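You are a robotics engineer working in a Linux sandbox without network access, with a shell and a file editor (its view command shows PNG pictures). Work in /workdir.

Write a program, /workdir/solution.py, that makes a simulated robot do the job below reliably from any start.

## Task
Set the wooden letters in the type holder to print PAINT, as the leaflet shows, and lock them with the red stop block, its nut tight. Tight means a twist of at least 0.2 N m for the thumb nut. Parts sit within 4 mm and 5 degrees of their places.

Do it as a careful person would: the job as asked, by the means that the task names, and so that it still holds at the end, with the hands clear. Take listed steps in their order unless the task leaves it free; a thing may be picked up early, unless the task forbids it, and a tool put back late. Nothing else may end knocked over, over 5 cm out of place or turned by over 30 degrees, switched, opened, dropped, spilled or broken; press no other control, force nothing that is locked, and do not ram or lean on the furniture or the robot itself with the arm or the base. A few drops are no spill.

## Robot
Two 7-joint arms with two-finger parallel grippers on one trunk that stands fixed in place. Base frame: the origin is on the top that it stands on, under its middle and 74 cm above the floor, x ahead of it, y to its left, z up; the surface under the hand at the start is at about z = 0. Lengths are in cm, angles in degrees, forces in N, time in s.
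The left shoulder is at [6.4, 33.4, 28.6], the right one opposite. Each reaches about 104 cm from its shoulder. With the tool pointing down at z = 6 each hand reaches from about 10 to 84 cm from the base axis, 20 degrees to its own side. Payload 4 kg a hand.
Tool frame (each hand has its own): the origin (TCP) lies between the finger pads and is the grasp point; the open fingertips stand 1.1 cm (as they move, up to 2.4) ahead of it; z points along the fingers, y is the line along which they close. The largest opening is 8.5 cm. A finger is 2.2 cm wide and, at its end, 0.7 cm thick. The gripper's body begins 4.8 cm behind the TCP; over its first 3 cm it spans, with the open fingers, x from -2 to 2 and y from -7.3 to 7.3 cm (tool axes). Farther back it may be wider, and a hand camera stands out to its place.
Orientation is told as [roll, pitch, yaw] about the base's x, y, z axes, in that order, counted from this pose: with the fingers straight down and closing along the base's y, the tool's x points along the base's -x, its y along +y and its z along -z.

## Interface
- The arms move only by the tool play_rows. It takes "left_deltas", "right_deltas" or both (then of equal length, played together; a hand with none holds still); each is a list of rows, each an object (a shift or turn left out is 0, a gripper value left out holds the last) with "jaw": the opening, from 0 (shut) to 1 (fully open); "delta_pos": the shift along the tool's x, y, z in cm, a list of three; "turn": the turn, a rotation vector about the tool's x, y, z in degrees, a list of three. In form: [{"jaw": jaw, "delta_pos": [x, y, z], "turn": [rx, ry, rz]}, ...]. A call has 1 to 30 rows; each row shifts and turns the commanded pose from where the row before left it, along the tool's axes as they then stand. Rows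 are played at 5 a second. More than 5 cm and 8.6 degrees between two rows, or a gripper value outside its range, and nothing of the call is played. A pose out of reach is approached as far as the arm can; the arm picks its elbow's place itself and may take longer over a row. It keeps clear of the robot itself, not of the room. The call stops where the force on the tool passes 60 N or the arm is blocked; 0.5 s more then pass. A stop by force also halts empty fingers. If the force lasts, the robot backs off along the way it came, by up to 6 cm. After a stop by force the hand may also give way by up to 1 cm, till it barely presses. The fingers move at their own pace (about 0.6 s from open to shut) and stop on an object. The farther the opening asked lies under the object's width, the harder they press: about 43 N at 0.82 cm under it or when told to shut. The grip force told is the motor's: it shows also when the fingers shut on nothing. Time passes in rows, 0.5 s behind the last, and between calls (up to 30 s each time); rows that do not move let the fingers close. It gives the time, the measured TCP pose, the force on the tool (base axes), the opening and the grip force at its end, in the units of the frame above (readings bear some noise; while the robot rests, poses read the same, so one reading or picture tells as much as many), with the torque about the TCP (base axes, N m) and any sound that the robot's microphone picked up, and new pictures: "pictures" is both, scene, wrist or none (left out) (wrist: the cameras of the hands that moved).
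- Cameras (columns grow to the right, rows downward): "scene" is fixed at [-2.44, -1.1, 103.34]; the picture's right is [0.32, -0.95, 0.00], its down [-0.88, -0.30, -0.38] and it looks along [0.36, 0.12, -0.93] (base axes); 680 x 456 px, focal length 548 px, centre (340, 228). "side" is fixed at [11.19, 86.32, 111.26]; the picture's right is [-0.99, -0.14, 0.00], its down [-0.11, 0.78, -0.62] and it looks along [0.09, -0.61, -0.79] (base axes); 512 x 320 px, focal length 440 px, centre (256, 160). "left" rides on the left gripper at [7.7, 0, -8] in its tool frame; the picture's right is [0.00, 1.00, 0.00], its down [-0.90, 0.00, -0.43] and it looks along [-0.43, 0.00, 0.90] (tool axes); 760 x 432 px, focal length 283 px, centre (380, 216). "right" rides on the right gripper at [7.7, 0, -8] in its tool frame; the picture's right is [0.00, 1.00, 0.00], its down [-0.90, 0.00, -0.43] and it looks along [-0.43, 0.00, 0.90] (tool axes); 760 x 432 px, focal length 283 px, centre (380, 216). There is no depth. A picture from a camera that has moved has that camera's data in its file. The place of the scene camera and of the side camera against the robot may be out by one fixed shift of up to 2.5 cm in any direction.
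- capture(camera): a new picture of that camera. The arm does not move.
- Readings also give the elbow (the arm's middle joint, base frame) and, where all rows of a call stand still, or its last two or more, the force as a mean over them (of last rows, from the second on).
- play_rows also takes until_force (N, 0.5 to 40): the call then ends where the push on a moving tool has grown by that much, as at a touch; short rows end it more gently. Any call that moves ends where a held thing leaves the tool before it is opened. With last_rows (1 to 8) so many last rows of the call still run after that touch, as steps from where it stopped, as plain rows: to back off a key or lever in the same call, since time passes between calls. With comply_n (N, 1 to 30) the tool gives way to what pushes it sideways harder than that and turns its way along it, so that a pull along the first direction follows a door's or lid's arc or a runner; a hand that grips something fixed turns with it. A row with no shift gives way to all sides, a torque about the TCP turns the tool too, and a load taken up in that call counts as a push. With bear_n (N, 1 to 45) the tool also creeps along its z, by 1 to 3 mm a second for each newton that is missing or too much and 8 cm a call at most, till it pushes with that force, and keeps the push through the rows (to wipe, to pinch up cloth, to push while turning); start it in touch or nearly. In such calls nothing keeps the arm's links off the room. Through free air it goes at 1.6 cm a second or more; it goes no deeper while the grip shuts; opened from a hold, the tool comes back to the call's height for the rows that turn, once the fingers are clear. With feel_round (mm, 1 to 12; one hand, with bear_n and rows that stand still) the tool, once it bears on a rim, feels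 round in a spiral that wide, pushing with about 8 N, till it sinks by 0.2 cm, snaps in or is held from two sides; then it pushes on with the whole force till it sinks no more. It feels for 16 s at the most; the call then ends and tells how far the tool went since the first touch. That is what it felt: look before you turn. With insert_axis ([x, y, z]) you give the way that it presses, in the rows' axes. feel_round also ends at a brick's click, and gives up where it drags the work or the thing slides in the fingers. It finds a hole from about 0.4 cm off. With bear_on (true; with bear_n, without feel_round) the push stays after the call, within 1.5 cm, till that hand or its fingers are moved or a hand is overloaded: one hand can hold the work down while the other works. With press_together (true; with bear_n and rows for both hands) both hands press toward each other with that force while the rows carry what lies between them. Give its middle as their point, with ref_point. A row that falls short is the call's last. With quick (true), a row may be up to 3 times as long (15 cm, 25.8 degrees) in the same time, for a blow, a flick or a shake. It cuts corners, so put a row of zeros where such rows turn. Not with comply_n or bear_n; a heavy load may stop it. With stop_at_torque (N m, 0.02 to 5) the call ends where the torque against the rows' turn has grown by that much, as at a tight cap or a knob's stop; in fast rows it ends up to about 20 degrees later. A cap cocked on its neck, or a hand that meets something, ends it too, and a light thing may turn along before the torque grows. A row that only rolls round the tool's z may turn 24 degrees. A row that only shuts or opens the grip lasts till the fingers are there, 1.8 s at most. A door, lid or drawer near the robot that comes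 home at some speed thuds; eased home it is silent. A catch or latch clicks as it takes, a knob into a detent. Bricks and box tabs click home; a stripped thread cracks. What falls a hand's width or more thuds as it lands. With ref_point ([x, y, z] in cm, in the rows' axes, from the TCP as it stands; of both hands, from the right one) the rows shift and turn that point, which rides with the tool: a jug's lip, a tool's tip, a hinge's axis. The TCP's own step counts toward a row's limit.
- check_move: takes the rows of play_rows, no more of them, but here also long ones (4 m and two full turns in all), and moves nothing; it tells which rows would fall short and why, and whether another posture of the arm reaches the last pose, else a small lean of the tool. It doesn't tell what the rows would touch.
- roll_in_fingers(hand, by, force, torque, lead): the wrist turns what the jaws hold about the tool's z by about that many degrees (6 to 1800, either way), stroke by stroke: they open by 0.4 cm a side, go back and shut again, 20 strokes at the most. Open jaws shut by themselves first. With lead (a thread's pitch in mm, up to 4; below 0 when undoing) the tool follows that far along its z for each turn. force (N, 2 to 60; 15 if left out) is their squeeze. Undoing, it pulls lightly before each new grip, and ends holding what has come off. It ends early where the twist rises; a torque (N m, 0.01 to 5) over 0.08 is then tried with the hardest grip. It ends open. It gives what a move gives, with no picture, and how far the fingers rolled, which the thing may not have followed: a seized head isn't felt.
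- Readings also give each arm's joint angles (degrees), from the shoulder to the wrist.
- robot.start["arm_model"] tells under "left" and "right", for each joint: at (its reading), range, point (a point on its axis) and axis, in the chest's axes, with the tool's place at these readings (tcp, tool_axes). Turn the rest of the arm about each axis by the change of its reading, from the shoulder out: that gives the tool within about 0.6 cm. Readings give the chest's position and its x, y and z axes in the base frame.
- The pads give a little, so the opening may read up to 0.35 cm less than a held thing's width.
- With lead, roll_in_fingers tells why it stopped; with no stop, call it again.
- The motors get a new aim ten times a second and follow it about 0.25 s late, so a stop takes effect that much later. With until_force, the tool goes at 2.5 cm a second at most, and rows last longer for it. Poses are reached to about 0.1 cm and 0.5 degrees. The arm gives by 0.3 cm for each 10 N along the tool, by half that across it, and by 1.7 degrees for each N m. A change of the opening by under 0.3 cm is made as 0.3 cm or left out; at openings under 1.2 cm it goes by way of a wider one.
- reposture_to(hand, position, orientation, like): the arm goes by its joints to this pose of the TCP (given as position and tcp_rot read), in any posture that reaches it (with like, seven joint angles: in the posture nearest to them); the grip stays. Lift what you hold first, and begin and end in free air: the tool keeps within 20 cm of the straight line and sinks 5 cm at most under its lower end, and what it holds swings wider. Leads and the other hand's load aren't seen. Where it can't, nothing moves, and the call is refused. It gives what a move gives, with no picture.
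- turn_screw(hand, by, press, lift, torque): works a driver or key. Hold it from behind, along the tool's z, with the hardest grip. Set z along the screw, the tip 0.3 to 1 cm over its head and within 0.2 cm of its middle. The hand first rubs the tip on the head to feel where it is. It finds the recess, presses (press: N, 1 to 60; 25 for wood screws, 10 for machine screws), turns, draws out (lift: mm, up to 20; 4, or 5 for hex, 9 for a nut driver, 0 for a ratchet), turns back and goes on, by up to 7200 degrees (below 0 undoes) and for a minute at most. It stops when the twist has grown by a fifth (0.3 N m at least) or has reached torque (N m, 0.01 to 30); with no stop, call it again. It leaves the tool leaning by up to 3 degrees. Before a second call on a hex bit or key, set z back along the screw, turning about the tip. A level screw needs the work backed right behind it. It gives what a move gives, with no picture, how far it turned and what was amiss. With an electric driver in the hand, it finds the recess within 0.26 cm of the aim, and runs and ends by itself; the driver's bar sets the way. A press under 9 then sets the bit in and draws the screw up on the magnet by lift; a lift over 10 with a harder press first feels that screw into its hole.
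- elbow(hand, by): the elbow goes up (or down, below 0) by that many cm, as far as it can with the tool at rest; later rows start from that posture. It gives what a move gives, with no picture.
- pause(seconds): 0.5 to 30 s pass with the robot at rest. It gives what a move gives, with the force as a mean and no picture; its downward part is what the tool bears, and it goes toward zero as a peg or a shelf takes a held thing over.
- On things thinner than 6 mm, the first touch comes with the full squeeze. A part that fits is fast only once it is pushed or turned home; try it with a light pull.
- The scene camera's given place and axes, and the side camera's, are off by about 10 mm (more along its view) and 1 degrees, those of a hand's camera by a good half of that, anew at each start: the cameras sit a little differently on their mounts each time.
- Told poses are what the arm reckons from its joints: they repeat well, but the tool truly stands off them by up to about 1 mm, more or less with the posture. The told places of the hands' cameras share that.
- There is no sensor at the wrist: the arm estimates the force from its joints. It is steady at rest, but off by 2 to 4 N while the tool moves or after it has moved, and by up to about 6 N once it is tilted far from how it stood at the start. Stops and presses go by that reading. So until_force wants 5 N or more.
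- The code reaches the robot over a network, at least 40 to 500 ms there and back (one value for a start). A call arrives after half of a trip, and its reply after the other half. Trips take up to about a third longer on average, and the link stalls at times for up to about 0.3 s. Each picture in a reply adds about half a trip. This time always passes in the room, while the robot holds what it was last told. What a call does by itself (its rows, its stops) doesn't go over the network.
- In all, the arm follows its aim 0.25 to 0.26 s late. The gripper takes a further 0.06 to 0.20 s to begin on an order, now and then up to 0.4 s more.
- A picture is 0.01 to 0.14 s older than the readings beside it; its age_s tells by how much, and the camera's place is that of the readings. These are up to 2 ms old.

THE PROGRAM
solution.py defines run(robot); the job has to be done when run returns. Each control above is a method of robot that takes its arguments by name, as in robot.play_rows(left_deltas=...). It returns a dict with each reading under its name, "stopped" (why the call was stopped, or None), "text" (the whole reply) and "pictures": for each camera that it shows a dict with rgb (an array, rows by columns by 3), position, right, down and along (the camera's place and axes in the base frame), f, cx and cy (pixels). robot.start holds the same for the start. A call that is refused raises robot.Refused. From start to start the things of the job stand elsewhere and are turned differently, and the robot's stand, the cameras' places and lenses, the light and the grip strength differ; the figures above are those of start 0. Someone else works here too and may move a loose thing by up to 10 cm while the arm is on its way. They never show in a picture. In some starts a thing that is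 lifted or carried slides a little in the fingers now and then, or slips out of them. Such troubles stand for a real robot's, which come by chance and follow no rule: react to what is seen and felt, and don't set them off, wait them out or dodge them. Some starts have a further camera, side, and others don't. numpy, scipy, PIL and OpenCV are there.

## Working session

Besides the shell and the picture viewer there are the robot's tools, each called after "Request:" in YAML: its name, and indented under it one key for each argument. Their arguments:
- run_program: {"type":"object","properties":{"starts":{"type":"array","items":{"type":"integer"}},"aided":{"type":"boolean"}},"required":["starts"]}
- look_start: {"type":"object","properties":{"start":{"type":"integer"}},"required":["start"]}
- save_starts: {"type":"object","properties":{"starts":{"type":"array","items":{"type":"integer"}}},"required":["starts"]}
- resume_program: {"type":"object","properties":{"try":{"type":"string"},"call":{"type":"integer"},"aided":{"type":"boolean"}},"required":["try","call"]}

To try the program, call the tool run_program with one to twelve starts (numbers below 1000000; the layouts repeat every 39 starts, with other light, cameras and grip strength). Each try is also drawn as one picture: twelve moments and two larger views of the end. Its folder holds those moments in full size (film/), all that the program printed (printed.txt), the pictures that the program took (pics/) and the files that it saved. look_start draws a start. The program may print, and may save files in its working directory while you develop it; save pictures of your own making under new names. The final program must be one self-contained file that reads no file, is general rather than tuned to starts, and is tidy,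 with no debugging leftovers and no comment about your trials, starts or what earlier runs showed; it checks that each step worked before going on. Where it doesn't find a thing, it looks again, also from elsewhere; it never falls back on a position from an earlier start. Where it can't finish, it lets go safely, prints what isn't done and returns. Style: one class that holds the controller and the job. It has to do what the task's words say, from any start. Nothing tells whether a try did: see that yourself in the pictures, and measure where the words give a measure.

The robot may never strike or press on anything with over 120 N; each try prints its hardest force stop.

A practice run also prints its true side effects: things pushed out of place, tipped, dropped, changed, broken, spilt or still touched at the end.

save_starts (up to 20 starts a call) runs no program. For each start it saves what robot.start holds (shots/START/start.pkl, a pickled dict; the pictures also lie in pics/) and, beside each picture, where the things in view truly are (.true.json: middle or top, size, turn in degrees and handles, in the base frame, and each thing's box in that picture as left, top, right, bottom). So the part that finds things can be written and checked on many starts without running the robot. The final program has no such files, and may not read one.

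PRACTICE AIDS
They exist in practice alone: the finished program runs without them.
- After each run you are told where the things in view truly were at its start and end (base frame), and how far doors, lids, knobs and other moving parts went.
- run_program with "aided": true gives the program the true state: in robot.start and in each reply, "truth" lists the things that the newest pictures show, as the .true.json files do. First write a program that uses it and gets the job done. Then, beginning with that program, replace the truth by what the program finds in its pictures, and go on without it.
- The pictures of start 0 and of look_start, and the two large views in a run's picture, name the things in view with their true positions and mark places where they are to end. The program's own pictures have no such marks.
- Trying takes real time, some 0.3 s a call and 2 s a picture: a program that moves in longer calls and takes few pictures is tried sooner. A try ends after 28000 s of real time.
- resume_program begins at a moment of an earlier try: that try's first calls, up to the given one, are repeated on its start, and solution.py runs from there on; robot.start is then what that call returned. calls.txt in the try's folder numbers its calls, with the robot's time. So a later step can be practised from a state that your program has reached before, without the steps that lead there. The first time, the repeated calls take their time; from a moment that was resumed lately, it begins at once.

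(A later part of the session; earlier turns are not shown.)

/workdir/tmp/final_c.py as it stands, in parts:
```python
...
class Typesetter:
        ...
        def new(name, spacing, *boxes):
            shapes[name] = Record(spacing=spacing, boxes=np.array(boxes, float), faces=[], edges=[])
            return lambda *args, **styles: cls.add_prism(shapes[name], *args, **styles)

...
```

View /workdir/runs/041_start5028/film.png

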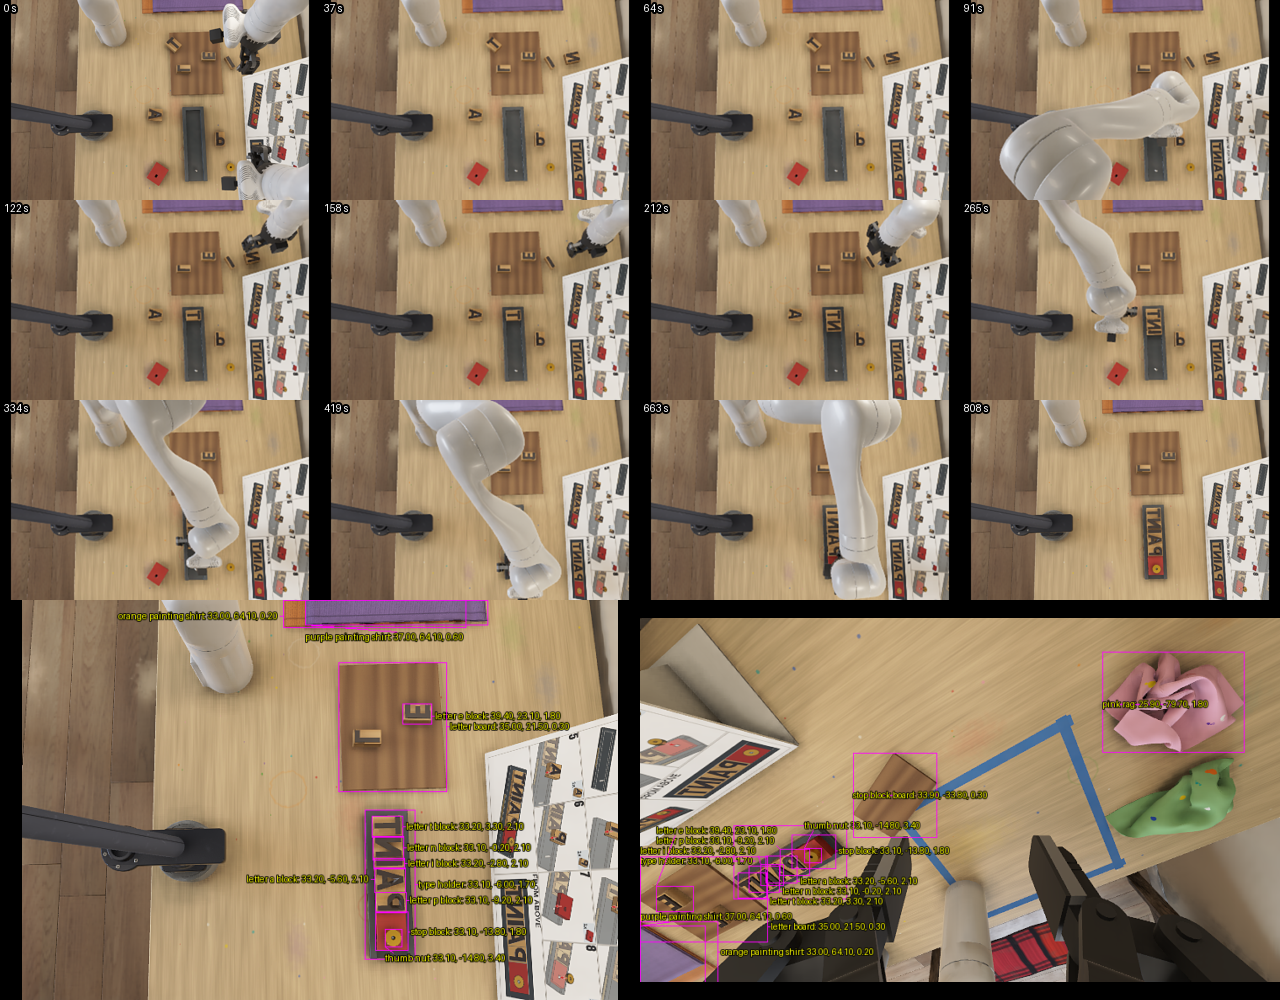

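```bash
cd /workdir && for d in runs/041_start50*; do echo "== $d"; ls $d | tr '\n' ' '; echo; tail -n 14 $d/calls.txt | cut -c1-260; done
```

```text
== runs/041_start5023
calls.txt film film.png pics printed.txt solution.py 
162 399.8 s capture
163 401.2 s play_rows
164 473.0 s roll_in_fingers
165 473.3 s capture
166 474.8 s play_rows
167 514.3 s roll_in_fingers
168 516.2 s play_rows
169 517.8 s play_rows
170 525.5 s play_rows
171 526.8 s play_rows
172 528.6 s play_rows
173 528.8 s capture
174 533.2 s reposture_to
175 536.9 s reposture_to
== runs/041_start5024
calls.txt film film.png pics printed.txt solution.py 
209 681.6 s play_rows
210 682.6 s play_rows
211 684.9 s play_rows
212 686.2 s play_rows
213 694.1 s play_rows
214 695.2 s play_rows
215 697.5 s play_rows
216 698.6 s play_rows
217 705.7 s play_rows
218 706.8 s play_rows
219 708.5 s play_rows
220 708.7 s capture
221 712.6 s reposture_to
222 715.7 s reposture_to
== runs/041_start5025
calls.txt film film.png pics printed.txt solution.py 
230 690.5 s play_rows
231 691.8 s play_rows
232 694.2 s play_rows
233 695.7 s play_rows
234 702.6 s play_rows
235 703.9 s play_rows
236 706.4 s play_rows
237 707.6 s play_rows
238 709.6 s play_rows
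239 710.9 s play_rows
240 712.7 s play_rows
241 713.2 s capture
242 717.1 s reposture_to
243 720.3 s reposture_to
== runs/041_start5026
calls.txt film film.png pics printed.txt solution.py 
182 625.0 s play_rows
183 626.3 s play_rows
184 628.6 s play_rows
185 630.0 s play_rows
186 640.0 s play_rows
187 641.1 s play_rows
188 643.5 s play_rows
189 644.9 s play_rows
190 653.1 s play_rows
191 654.5 s play_rows
192 656.3 s play_rows
193 656.7 s capture
194 660.2 s reposture_to
195 662.8 s reposture_to
== runs/041_start5027
calls.txt film film.png pics printed.txt solution.py 
173 507.3 s play_rows
174 516.5 s play_rows
175 517.6 s play_rows
176 520.0 s play_rows
177 521.3 s play_rows
178 531.7 s play_rows
179 532.8 s play_rows
180 535.1 s play_rows
181 536.3 s play_rows
182 538.9 s play_rows
183 540.0 s play_rows
184 541.7 s play_rows
185 542.0 s capture
186 549.0 s reposture_to
== runs/041_start5028
calls.txt film film.png pics printed.txt solution.py 
245 773.6 s play_rows
246 774.9 s play_rows
247 777.5 s play_rows
248 778.9 s play_rows
249 786.2 s play_rows
250 787.5 s play_rows
251 790.0 s play_rows
252 791.2 s play_rows
253 798.3 s play_rows
254 799.6 s play_rows
255 801.6 s play_rows
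256 802.0 s capture
257 805.4 s reposture_to
258 808.0 s reposture_to
```

```bash
cd /workdir && grep -n "def " solution.py | sed -n 1,200p; ls src
```

```text
135:def frame(shift=(0, 0, 0), turn=(0, 0, 0)):
143:def turn_of(pose):
147:def apply(pose, points):
151:def nudged(pose, shift=(0, 0, 0), turn=(0, 0, 0)):
158:def unit(vectors):
162:def tilt_of(pose):
166:def levelled(pose):
170:def spun(pose, like):
176:def outside(box, points):
181:def alike(poses, pose, angle=18):
186:def rectangle(x0, x1, y0, y1):
190:def circle(radius, corners, x=0.0):
201:    def __init__(self, robot):
237:    def add_edge(shape, a, b, normals, style):
245:    def add_prism(cls, shape, outline, low, high, colour, top=None, foot=None, sides=None):
264:    def build_shapes(cls):
268:        def new(name, spacing, *boxes):
325:    def index_faces(shape):
330:    def lowest(self, name, pose):
334:    def seat(self, name):
350:    def pixels(view, points):
355:    def sample(image, pixels):
361:    def eye(self, view):
365:    def from_tool(view):
370:    def glare(view, rgb):
375:    def hidden(self, points, eye, things):
387:    def match_edges(self, name, pose, view, reach, others):
438:    def fit(self, name, pose, views, slack, reach=5.0, others=None, prior=None, verdict=np.min):
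471:    def finger_contrast(self, view, shifts):
481:    def calibrate(self, view):
498:    def arm_from(model, chest):
507:    def chain(self, hand, joints):
522:    def solve(self, hand, poses, joints):
536:    def spare(self, hand, joints):
541:    def postures(self, hand, poses, swivel):
555:    def tip(opening):
560:    def hand_balls(cls, opening):
578:    def arm_balls(self, hand, joints):
591:    def carried(tools, balls):
597:    def body_balls(self, hand, joints, opening):
602:    def shaded(eye, rays, balls):
611:    def room(self, hand, joints, opening, margin=0.0):
638:    def rate(self, hand, poses, opening, approaches=None, approach_opening=None):
666:    def roomy(self, hand, way):
672:    def passable(self, hand, start, end):
678:    def stops(self, hand, goal):
693:    def route(self, hand, goal):
707:    def cheapest(self, plans):
716:    def read(self, reply):
726:    def play(self, rows, **options):
729:    def set_jaws(self, opening):
732:    def glide(self, *poses, step=1.5, **options):
745:    def rise(self, height):
748:    def reposture(self, joints):
756:    def swing(self, start, end, steps=None):
777:    def travel(self, hand, goal):
787:    def go(self, *options):
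800:    def retire(self):
804:    def choose_rest(self, hand):
818:    def picture(self, camera):
821:    def view_of(self, camera, picture):
849:    def tones(rgb, clipped, warm, yellow):
856:    def table_colour(self, view):
872:    def classify(self, view):
893:    def draw(self, name, pose, eye, to_pixels, size):
906:    def draw_in(self, view, name, pose):
911:    def past_held(self, view):
919:    def lies(self, name, turns):
929:    def ground(self, view, colour, height, spacing):
938:    def seeds(self, view, search):
945:    def guesses(self, view, search, seed, lies):
952:        def to_pixels(points):
979:    def judge(self, name, guess, view):
1014:    def sightings(self, view, search, names):
1031:    def claim(self, view, name, pose):
1038:    def note(self, sighting, firm):
1045:    def spot(self, view, wanted=None):
1072:    def measure_held(self, name, view):
1084:    def track_holder(self, view):
1100:    def inspect(self, name, height=0.0, slack=(0.3, 0.3, 0.02)):
1118:    def lose(self, name):
1122:    def look_at(self, point, distance, wanted=None):
1137:    def find(self, name):
1142:        def hinted():
1166:    def grip(self, name, facing, pitch, height, shift):
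1180:    def setting_grips(self, name):
1192:    def rate_picking(self, hand, tools, width):
1195:    def rate_placing(self, hand, tools, width):
1198:    def direct_plans(self, name):
1212:    def free_spots(self, pose):
1224:    def staging_plans(self, name, spot, righting):
1250:    def choose_plan(self, name):
1259:    def approach(self, name):
1287:    def straddle(self, name, view):
1312:    def take(self, name):
1325:    def holding(self):
1328:    def check_hold(self, name):
1332:    def carry(self, name, *goals):
1342:    def release(self, name):
1352:    def put_down(self, name):
1359:    def entry(self, name):
1363:    def aim(self, name):
1370:    def lower(self, name):
1383:    def insert(self, name):
1406:    def on_stud(self, name):
1410:    def start_nut(self):
1425:    def run_down(self):
1443:    def tighten(self):
1460:    def recover(self, name):
1479:    def survey(self):
1495:    def set_part(self, name):
1516:    def work(self):
1542:def run(robot):
a_head.py
b_init.py
c_models.py
d_fit.py
e_arm.py
f_plan.py
g_see.py
h_job.py
```

```bash
cd /workdir && sed -n '1330,1543p' solution.py
```

```text
            raise RuntimeError(f"the {name} isn't properly in the fingers")

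    def carry(self, name, *goals):
        """Bring the held part to just above the handiest of the goals."""
        tools = np.array([nudged(goal, (0, 0, lift)) for goal in goals for lift in (0, 1)])
        costs, postures = self.rate_placing(self.hand, tools @ inv(self.held[name]),
                                            self.plan.width)
        costs[1::2] += 300
        if not self.go((self.hand, costs, postures)):
            raise RuntimeError(f"the {name} can't be put in place as it is held")
        self.check_hold(name)

    def release(self, name):
        """Open the fingers a little and draw them back."""
        width = self.plan.width
        if name in self.held:
            self.things[name] = self.tool[self.hand] @ self.held.pop(name)
            width = max(width, self.opening[self.hand])
        if self.opening[self.hand] < width + JAW_PLAY / 2:
            self.set_jaws(width + JAW_PLAY)
        self.glide(self.tool[self.hand] @ frame((0, 0, -7)))

    def put_down(self, name):
        """Lower the held part until it stands, and let go."""
        tool = self.tool[self.hand]
        height = self.lowest(name, tool @ self.held[name])
        self.glide(nudged(tool, (0, 0, -height - 0.1)), step=0.25, until_force=8)
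        self.release(name)

    def entry(self, name):
        """The pose in which the part goes into the holder, a little off its place."""
        return self.things["holder"] @ self.places[name] @ frame(ENTRY.get(name, ENTRY["letter"]))

    def aim(self, name):
        """Measure the held part and the holder in one picture; tells if the holder was there."""
        self.check_hold(name)
        view = self.picture(self.hand)
        self.measure_held(name, view)
        return self.track_holder(view)

    def lower(self, name):
        """Take the held part to the holder and down to its rim; gives the tool's pose for entry."""
        hover = (0, 0, {"stop": 3.1, "nut": 1.0}.get(name, 1.6))
        for _ in range(4):
            self.find("holder")
            self.carry(name, self.entry(name))
            if self.aim(name):
                self.glide(nudged(self.entry(name), hover) @ inv(self.held[name]), step=0.7)
                if self.aim(name):
                    return self.entry(name) @ inv(self.held[name])
            self.rise(CARRY)
        raise RuntimeError("the holder could not be measured")

    def insert(self, name):
        """Set the held block in the channel, feeling round if it catches, and slide it home."""
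        goal = self.lower(name)
        self.glide(nudged(goal, (0, 0, (self.tool[self.hand] - goal)[2, 3] - 0.3)), step=0.2)
        self.glide(nudged(goal, (0, 0, -0.05)), step=0.15, until_force=8)
        for width in (3, 5, None):
            self.check_hold(name)
            if (self.tool[self.hand] - goal)[2, 3] < 0.35:
                break
            if not width:
                raise RuntimeError(f"the {name} doesn't go into the channel")
            self.play([{}] * 4, bear_n=10, feel_round=width)

        along = self.things["holder"][:3, 0]
        home = nudged(goal, -ENTRY.get(name, ENTRY["letter"])[0] * along)
        for push in range(3):
            gap = (self.tool[self.hand] - home)[:3, 3] @ along
            if push and gap < 0.12:
                break
            self.glide(nudged(self.tool[self.hand], (0, 0, 0.05) - (gap + 0.25) * along),
                       step=0.08, until_force=8)
        self.release(name)

    def on_stud(self, name):
        miss = inv(self.entry(name)) @ self.things[name]
        return name == "nut" and norm(miss[:2, 3]) < 0.6 and tilt_of(miss) < 16

    def start_nut(self):
        """Set the held nut down on the stud, and anew until it is seen to be centred on it."""
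        goal = self.lower("nut")
        for _ in range(4):
            self.glide(nudged(goal, (0, 0, 0.4)), step=0.2)
            self.glide(nudged(goal, (0, 0, -0.6)), step=0.1, until_force=6)
            self.check_hold("nut")
            miss = self.inspect("nut", ENTRY["nut"][2]) * (1, 1, 0)
            if norm(miss) < 0.16:
                self.things["nut"] = self.tool[self.hand] @ self.held.pop("nut")
                return
            goal = nudged(self.tool[self.hand], -self.things["holder"][:3, :3] @ miss)
            self.rise(0.4)
        raise RuntimeError("the nut doesn't go on the stud")

    def run_down(self):
        """Roll the nut down its thread, following it by eye; gives the twist that it took.

        The twist has a margin, which is cut while the fingers slip on a nut that is already down.
        """
        twist = 1.5 * TIGHT
        for _ in range(6):
            stopped = self.read(self.robot.roll_in_fingers(
                hand=self.hand, by=1800, force=15, torque=twist, lead=1.0))["stopped"]
            if stopped:
                slip = re.search(r"slip, at about ([\d.]+) N m", stopped)
                return float(slip[1]) if slip else twist * ("torque asked" in stopped)
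            if self.inspect("nut", 0.3, (0.04, 0.04, 0.6))[2] < 0.03:
                twist = (twist + TIGHT) / 2
            centred = levelled(self.things["nut"]) @ self.setting_grips("nut")[0][0]
            self.glide(spun(centred, self.tool[self.hand]), step=0.2)
        return 0.0

    def tighten(self):
        """Run the nut down and wring it, till the noisy reading of the twist leaves no doubt.

        Weak fingers slip short of that, and get the nut as far as they can stroke by stroke.
        """
        if self.run_down() < TIGHT:
            raise RuntimeError("the nut didn't come tight")
        start = self.tool[self.hand] @ frame(turn=(0, 0, -20))
        for _ in range(10):
            self.glide(start)
            self.set_jaws(0)
            stopped = self.play([{"turn": [0, 0, 1.3]}] * 30, stop_at_torque=2.5 * TIGHT)["stopped"]
            self.set_jaws(self.plan.width + JAW_PLAY)
            if stopped:
                break
        self.release("nut")

    def recover(self, name):
        """After a setback, put down what is still in the hand and get clear."""
        if self.plan:
            self.tried[self.plan.hand].append(self.plan.pose @ self.plan.grip)
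        if self.held and self.holding():
            self.rise(max(0, 9 - self.tool[self.hand][2, 3]))
            pose = self.tool[self.hand] @ self.held[name]
            foot = *pose[:2, 3], self.lowest(name, pose)
            with contextlib.suppress(RuntimeError, self.robot.Refused):
                self.carry(name, *(nudged(pose, spot - foot) for spot in self.free_spots(pose)))
            self.put_down(name)
        elif self.held:
            self.release(name)
            self.lose(name)
        elif self.plan and self.tool[self.hand][2, 3] < 9:
            self.release(name)

    # ---------------------------------------------------------------- the job

    def survey(self):
        """Raise the hands, find the leaflet and the holder, and clear the space over them."""
        pictures = self.robot.start["pictures"]
        for camera in pictures:
            self.spot(self.view_of(camera, pictures[camera]))
        for self.hand in HANDS:
            self.rise(max(0, WAITING - self.tool[self.hand][2, 3]))
            self.spot(self.picture(self.hand))
        self.rest = dict(self.joints)
        self.find("leaflet")
        self.find("holder")
        for hand in reversed(HANDS):
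            self.choose_rest(hand)
        self.spot(self.picture("scene"))
        self.look_at(self.things["holder"][:3, 3], 40)

    def set_part(self, name):
        """Take the part to its place, or to a spot where it can be gripped better."""
        self.plan = None
        self.straddle(name, self.approach(name))
        if self.on_stud(name):
            self.tighten()
        else:
            self.take(name)
            if self.plan.stage is not None:
                self.carry(name, self.plan.stage)
                self.put_down(name)
                return
            if name == "nut":
                self.start_nut()
                self.tighten()
            else:
                self.insert(name)
        if norm(self.inspect(name)) > 0.22:
            raise RuntimeError(f"the {name} doesn't sit in its place")
        self.seat(name)

    def work(self):
        troubles = RuntimeError, self.robot.Refused
        try:
            self.survey()
            for name in ORDER:
                for _ in range(ATTEMPTS):
                    try:
                        self.set_part(name)
                    except troubles as trouble:
                        print(f"Setback: {trouble}")
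                        self.recover(name)
                    if name in self.seated:
                        break
                else:
                    break
        except (LookupError, *troubles) as trouble:
            print(f"Giving up: {trouble}")
        with contextlib.suppress(*troubles):
            for name in list(self.held):
                self.put_down(name)
            self.retire()
        left = ORDER[len(self.seated):]
        print(f"Not done: {', '.join(left)} not in place, the type isn't locked." if left
              else "PAINT is set and locked.")


def run(robot):
    Typesetter(robot).work()
```

```bash
cd /workdir && cmp solution.py tmp/final_c.py && for d in runs/040_* runs/041_*; do cmp solution.py $d/solution.py || echo differs $d; done; ls runs/041_start5023/film | tr '\n' ' '; echo
cat > tmp/endcheck.py <<'E'
import numpy as np, glob
from PIL import Image, ImageDraw
E={5023:((33.2,-5.5,-87),[(32.7,3.8),(32.9,.2),(33.0,-2.4),(33.1,-5.1),(33.3,-8.7),(33.5,-13.3),(33.6,-14.3)]),
5024:((33.9,-6.3,-92),[(34.2,3.0),(34.1,-.5),(34.0,-3.1),(33.9,-5.9),(33.8,-9.5),(33.6,-14.1),(33.6,-15.0)]),
5025:((25,-1.5,-90),[(25.1,7.8),(25,4.2),(25,1.6),(25,-1.1),(25,-4.7),(25,-9.3),(25,-10.3)]),
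5026:((36.6,-5.3,-88),[(36.2,4),(36.3,.4),(36.4,-2.2),(36.5,-4.9),(36.7,-8.5),(36.9,-13.1),(36.9,-14.1)]),
5027:((36.9,1.8,-85),[(36.1,11.1),(36.4,7.5),(36.6,4.9),(36.9,2.2),(37.2,-1.4),(37.5,-6),(37.6,-7)]),
5028:((33.1,-6,-90),[(33.2,3.3),(33.1,-.2),(33.2,-2.8),(33.2,-5.6),(33.1,-9.2),(33.1,-13.8),(33.1,-14.8)])}
for s,((x,y,a),ps) in E.items():
    c,n=np.cos(np.radians(a)),np.sin(np.radians(a))
    q=(np.array(ps)-(x,y))@np.array([[c,-n],[n,c]])
    print(s,' '.join(f"{k}({u:.2f},{v:.2f})" for k,(u,v) in zip(['T','N','I','A','P','stop','nut'],q)))
sheet=Image.new('RGB',(3*560,2*376))
for i,s in enumerate(E):
    f=[p for p in sorted(glob.glob(f'runs/041_start{s}/pics/*.png')) if 'left' in p or 'right' in p][-1]
    im=Image.open(f).convert('RGB').crop((100,30,660,406))
    ImageDraw.Draw(im).text((5,5),str(s),fill=(255,255,0))
    sheet.paste(im,(i%3*560,i//3*376))
sheet.save('tmp/ends041.png')
E
python tmp/endcheck.py; grep -n "places\b" solution.py | head -5; sed -n 18,60p solution.py
```

```text
00_0s.png 01_38s.png 02_57s.png 03_83s.png 04_103s.png 05_130s.png 06_153s.png 07_190s.png 08_226s.png 09_282s.png 10_337s.png 11_537s.png 
5023 T(-9.31,-0.01) N(-5.71,-0.00) I(-3.11,-0.04) A(-0.40,-0.08) P(3.20,-0.07) stop(7.81,-0.11) nut(8.81,-0.06)
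5024 T(-9.30,-0.02) N(-5.80,-0.00) I(-3.20,-0.01) A(-0.40,-0.01) P(3.20,0.01) stop(7.81,-0.03) nut(8.71,0.00)
5025 T(-9.30,0.10) N(-5.70,0.00) I(-3.10,0.00) A(-0.40,0.00) P(3.20,-0.00) stop(7.80,-0.00) nut(8.80,-0.00)
5026 T(-9.31,-0.08) N(-5.71,-0.10) I(-3.11,-0.09) A(-0.40,-0.09) P(3.20,-0.01) stop(7.81,0.03) nut(8.81,-0.01)
5027 T(-9.33,0.01) N(-5.72,-0.00) I(-3.11,-0.03) A(-0.40,0.03) P(3.21,0.02) stop(7.82,-0.08) nut(8.83,-0.07)
5028 T(-9.30,0.10) N(-5.80,0.00) I(-3.20,0.10) A(-0.40,0.10) P(3.20,-0.00) stop(7.80,-0.00) nut(8.80,-0.00)
32:ENTRY = {"letter": (0.6, 0, 0), "stop": (0.22, 0, 0), "nut": (0, 0, 0.6)}   # off their places
229:        self.places, reach = {"nut": frame((STUD, 0, FLOOR + self.shapes["stop"].size[2]))}, END
232:            self.places[name] = frame((reach - self.shapes[name].size[0] / 2, 0, FLOOR))
336:        part, holder, shift = self.shapes[name], self.shapes["holder"], self.places[name][:3, 3]
1105:        place = self.things["holder"] @ self.places[name]
from scipy.spatial.distance import cdist
from scipy.spatial.transform import Rotation

HANDS = ("left", "right")
ORDER = ("T", "N", "I", "A", "P", "stop", "nut")
LARGE = {"leaflet", "holder"}

# The handling.
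TIGHT = 0.2         # the least twist for the nut, in N m
ATTEMPTS = 18       # how often a part is tackled at the most
STANDOFF = 9.0      # how far from its grip a hand stops to look
WAITING = 33.0      # at what height a hand waits
CARRY = 4.5         # how high over its goal a part is carried
JAW_PLAY = 0.9      # how much wider than a part the jaws open around it
ENTRY = {"letter": (0.6, 0, 0), "stop": (0.22, 0, 0), "nut": (0, 0, 0.6)}   # off their places

# The parts.
FLOOR, WALL, END, STUD, STUD_TOP = 0.9, 1.8, -11.0, 8.8, 3.4
DEPTH = 4.8
WIDTH = {"T": 3.4, "N": 3.7, "I": 1.5, "A": 4.0, "P": 3.2, "E": 2.9, "L": 2.6}
GLYPH = {
    "T": [(-1.44, 2.15), (-1.44, 1.3), (-.43, 1.3), (-.43, -2.15), (.43, -2.15), (.43, 1.3),
          (1.44, 1.3), (1.44, 2.15)],
    "N": [(-1.6, 2.15), (-1.6, -2.15), (-.7, -2.15), (.77, .45), (.77, -2.15), (1.6, -2.15),
          (1.6, 2.15), (.7, 2.15), (-.77, -.45), (-.77, 2.15)],
    "I": [(-.5, 2.15), (-.5, -2.15), (.5, -2.15), (.5, 2.15)],
    "A": [(-.49, 2.15), (-1.75, -2.15), (-.88, -2.15), (-.62, -1.28), (.62, -1.28),
          (.88, -2.15), (1.75, -2.15), (.49, 2.15)],
    "P": [(1.36, 2.14), (-.3, 2.14), (-1.02, 1.83), (-1.33, 1.18), (-1.33, .36), (-1.04, -.3),
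          (-.3, -.61), (.56, -.61), (.56, -2.15), (1.36, -2.15)],
    "E": [(-1.2, 2.15), (-1.2, 1.3), (.37, 1.3), (.37, .43), (-.91, .43), (-.91, -.38),
          (.37, -.38), (.37, -1.3), (-1.2, -1.3), (-1.2, -2.15), (1.2, -2.15), (1.2, 2.15)],
    "L": [(.24, 2.15), (.24, -1.3), (-1.05, -1.3), (-1.05, -2.15), (1.05, -2.15), (1.05, 2.15)],
}
P_COUNTER = [(.5, 1.3), (-.2, 1.3), (-.52, .97), (-.52, .55), (-.2, .22), (.5, .22)]
SYMMETRY = {"N": 180, "I": 180, "nut": 90}
PRINTS = [
    ("print", [(0.9, 1.85), (19.3, 1.85), (19.3, 7.25), (0.9, 7.25)]),
    ("red", [(13.9, 2.7), (18.3, 2.7), (18.3, 6.3), (13.9, 6.3)]),
    ("print", [(-16.1, 8.65), (-17.7, 5.1), (-3.9, 1.15), (-2.4, 4.7)]),
    ("red", [(-6.8, 5.7), (-7.7, 3.5), (-4.1, 2.5), (-3.4, 4.9)]),
    ("print", [(-18.8, 23.9), (-19.7, 21.8), (-11.3, 19.4), (-10.5, 21.6)]),
    ("red", [(4.1, 15.2), (3.2, 12.9), (6.3, 12.0), (7.0, 14.3)]),
```

View /workdir/runs/041_start5025/film.png

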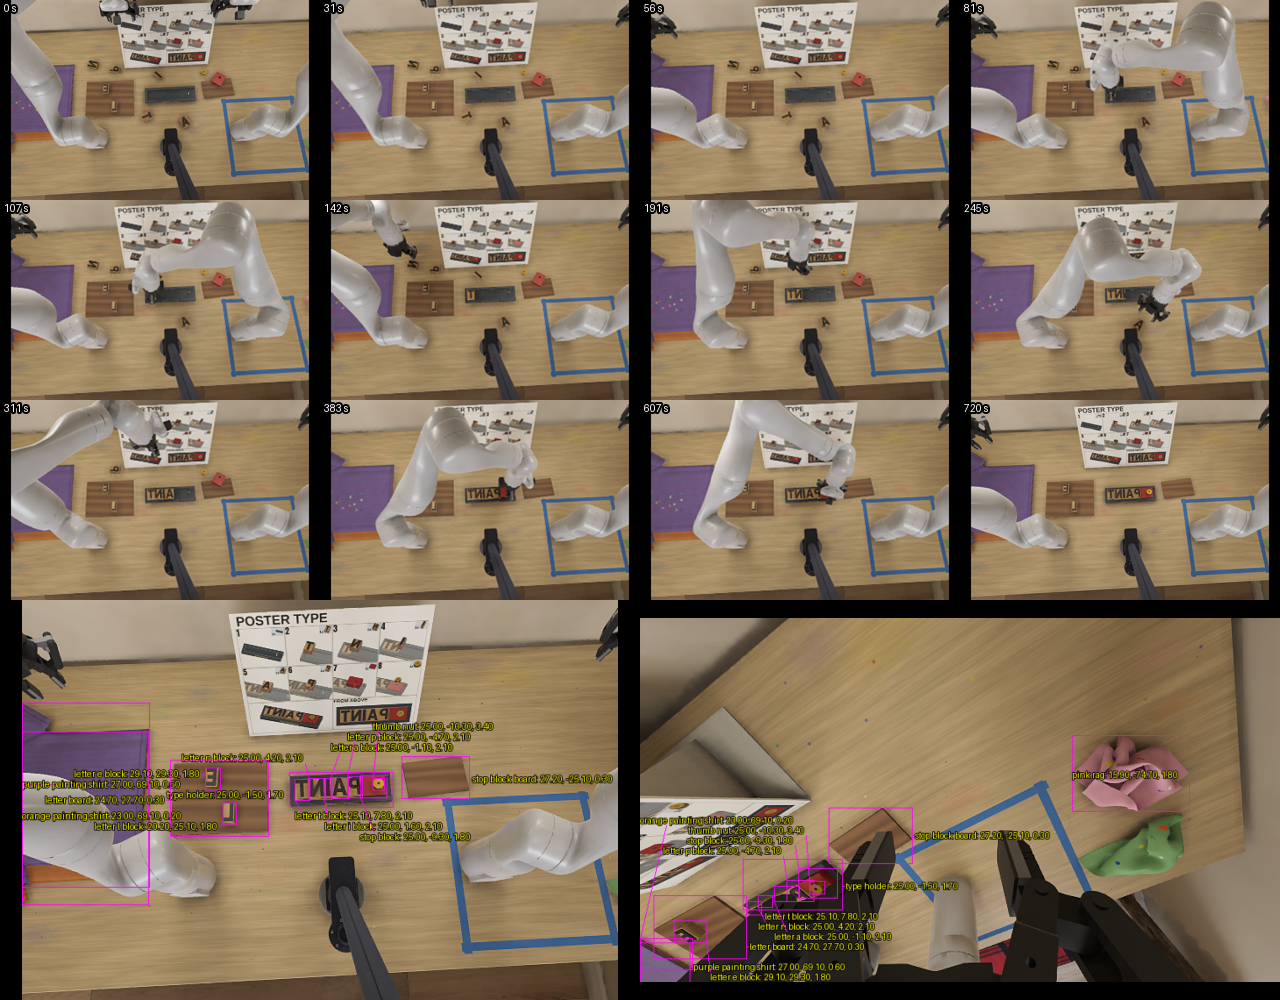

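View /workdir/tmp/ends041.png

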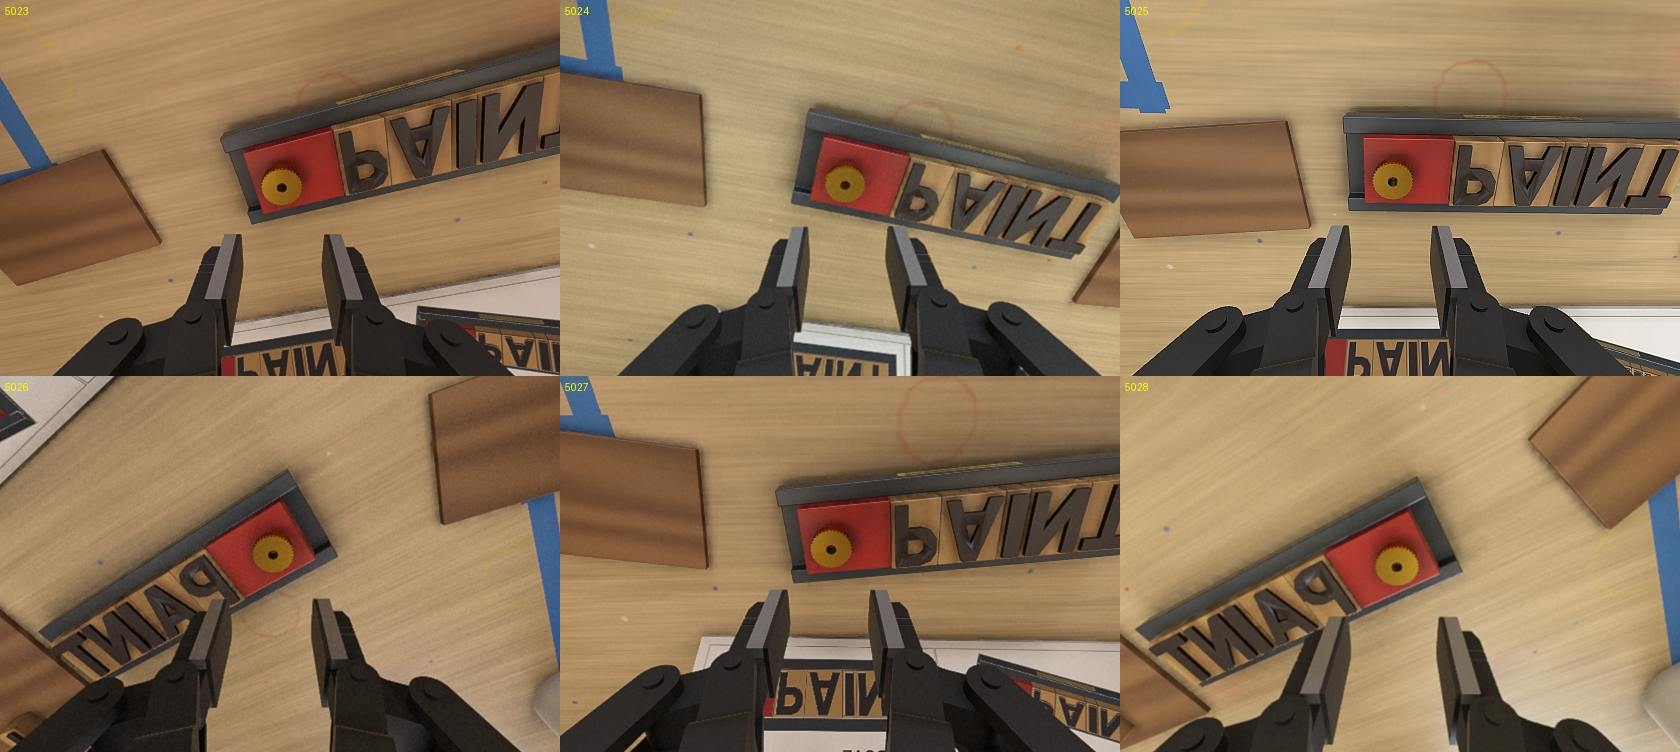

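```bash
cd /workdir && for d in runs/040_* runs/041_*; do echo "== $d"; cat $d/printed.txt; done; grep -nE "open\(|truth|#DEV|pickle|\.save|imwrite" solution.py; sed -n 1,17p solution.py
```

```text
== runs/040_start5018
Setback: stopped (right hand): the held thing left the tool; the commanded pose is now the measured one
Setback: the A is no longer where it was
Setback: the A isn't properly in the fingers
Setback: the P isn't properly in the fingers
PAINT is set and locked.
== runs/040_start5019
Setback: the I is no longer where it was
PAINT is set and locked.
== runs/040_start5020
PAINT is set and locked.
== runs/040_start5021
PAINT is set and locked.
== runs/040_start5022
Setback: there is no way to grip the I
PAINT is set and locked.
== runs/040_start5054
Setback: the nut is no longer where it was
PAINT is set and locked.
== runs/041_start5023
PAINT is set and locked.
== runs/041_start5024
Setback: the N is no longer where it was
Setback: the A isn't properly in the fingers
PAINT is set and locked.
== runs/041_start5025
Setback: the T isn't properly in the fingers
Setback: stopped (left hand): the held thing left the tool; the commanded pose is now the measured one
PAINT is set and locked.
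== runs/041_start5026
PAINT is set and locked.
== runs/041_start5027
Setback: the P is no longer where it was
PAINT is set and locked.
== runs/041_start5028
Setback: the N isn't properly in the fingers
Setback: the N is no longer where it was
Setback: the A isn't properly in the fingers
Setback: the A isn't properly in the fingers
PAINT is set and locked.
"""Set the letters T, N, I, A, P in the type holder and lock them with stop block and nut.

Lengths are in cm and angles in degrees. A pose is a 4 x 4 matrix, in the base frame unless
it is said otherwise. The holder's x axis runs along its channel, toward the open end.
"""
import collections
import contextlib
import functools
import itertools
import re
from types import SimpleNamespace as Record

import cv2
import numpy as np
from numpy.linalg import inv, norm
from scipy import fft, ndimage
from scipy.sparse.csgraph import dijkstra
```

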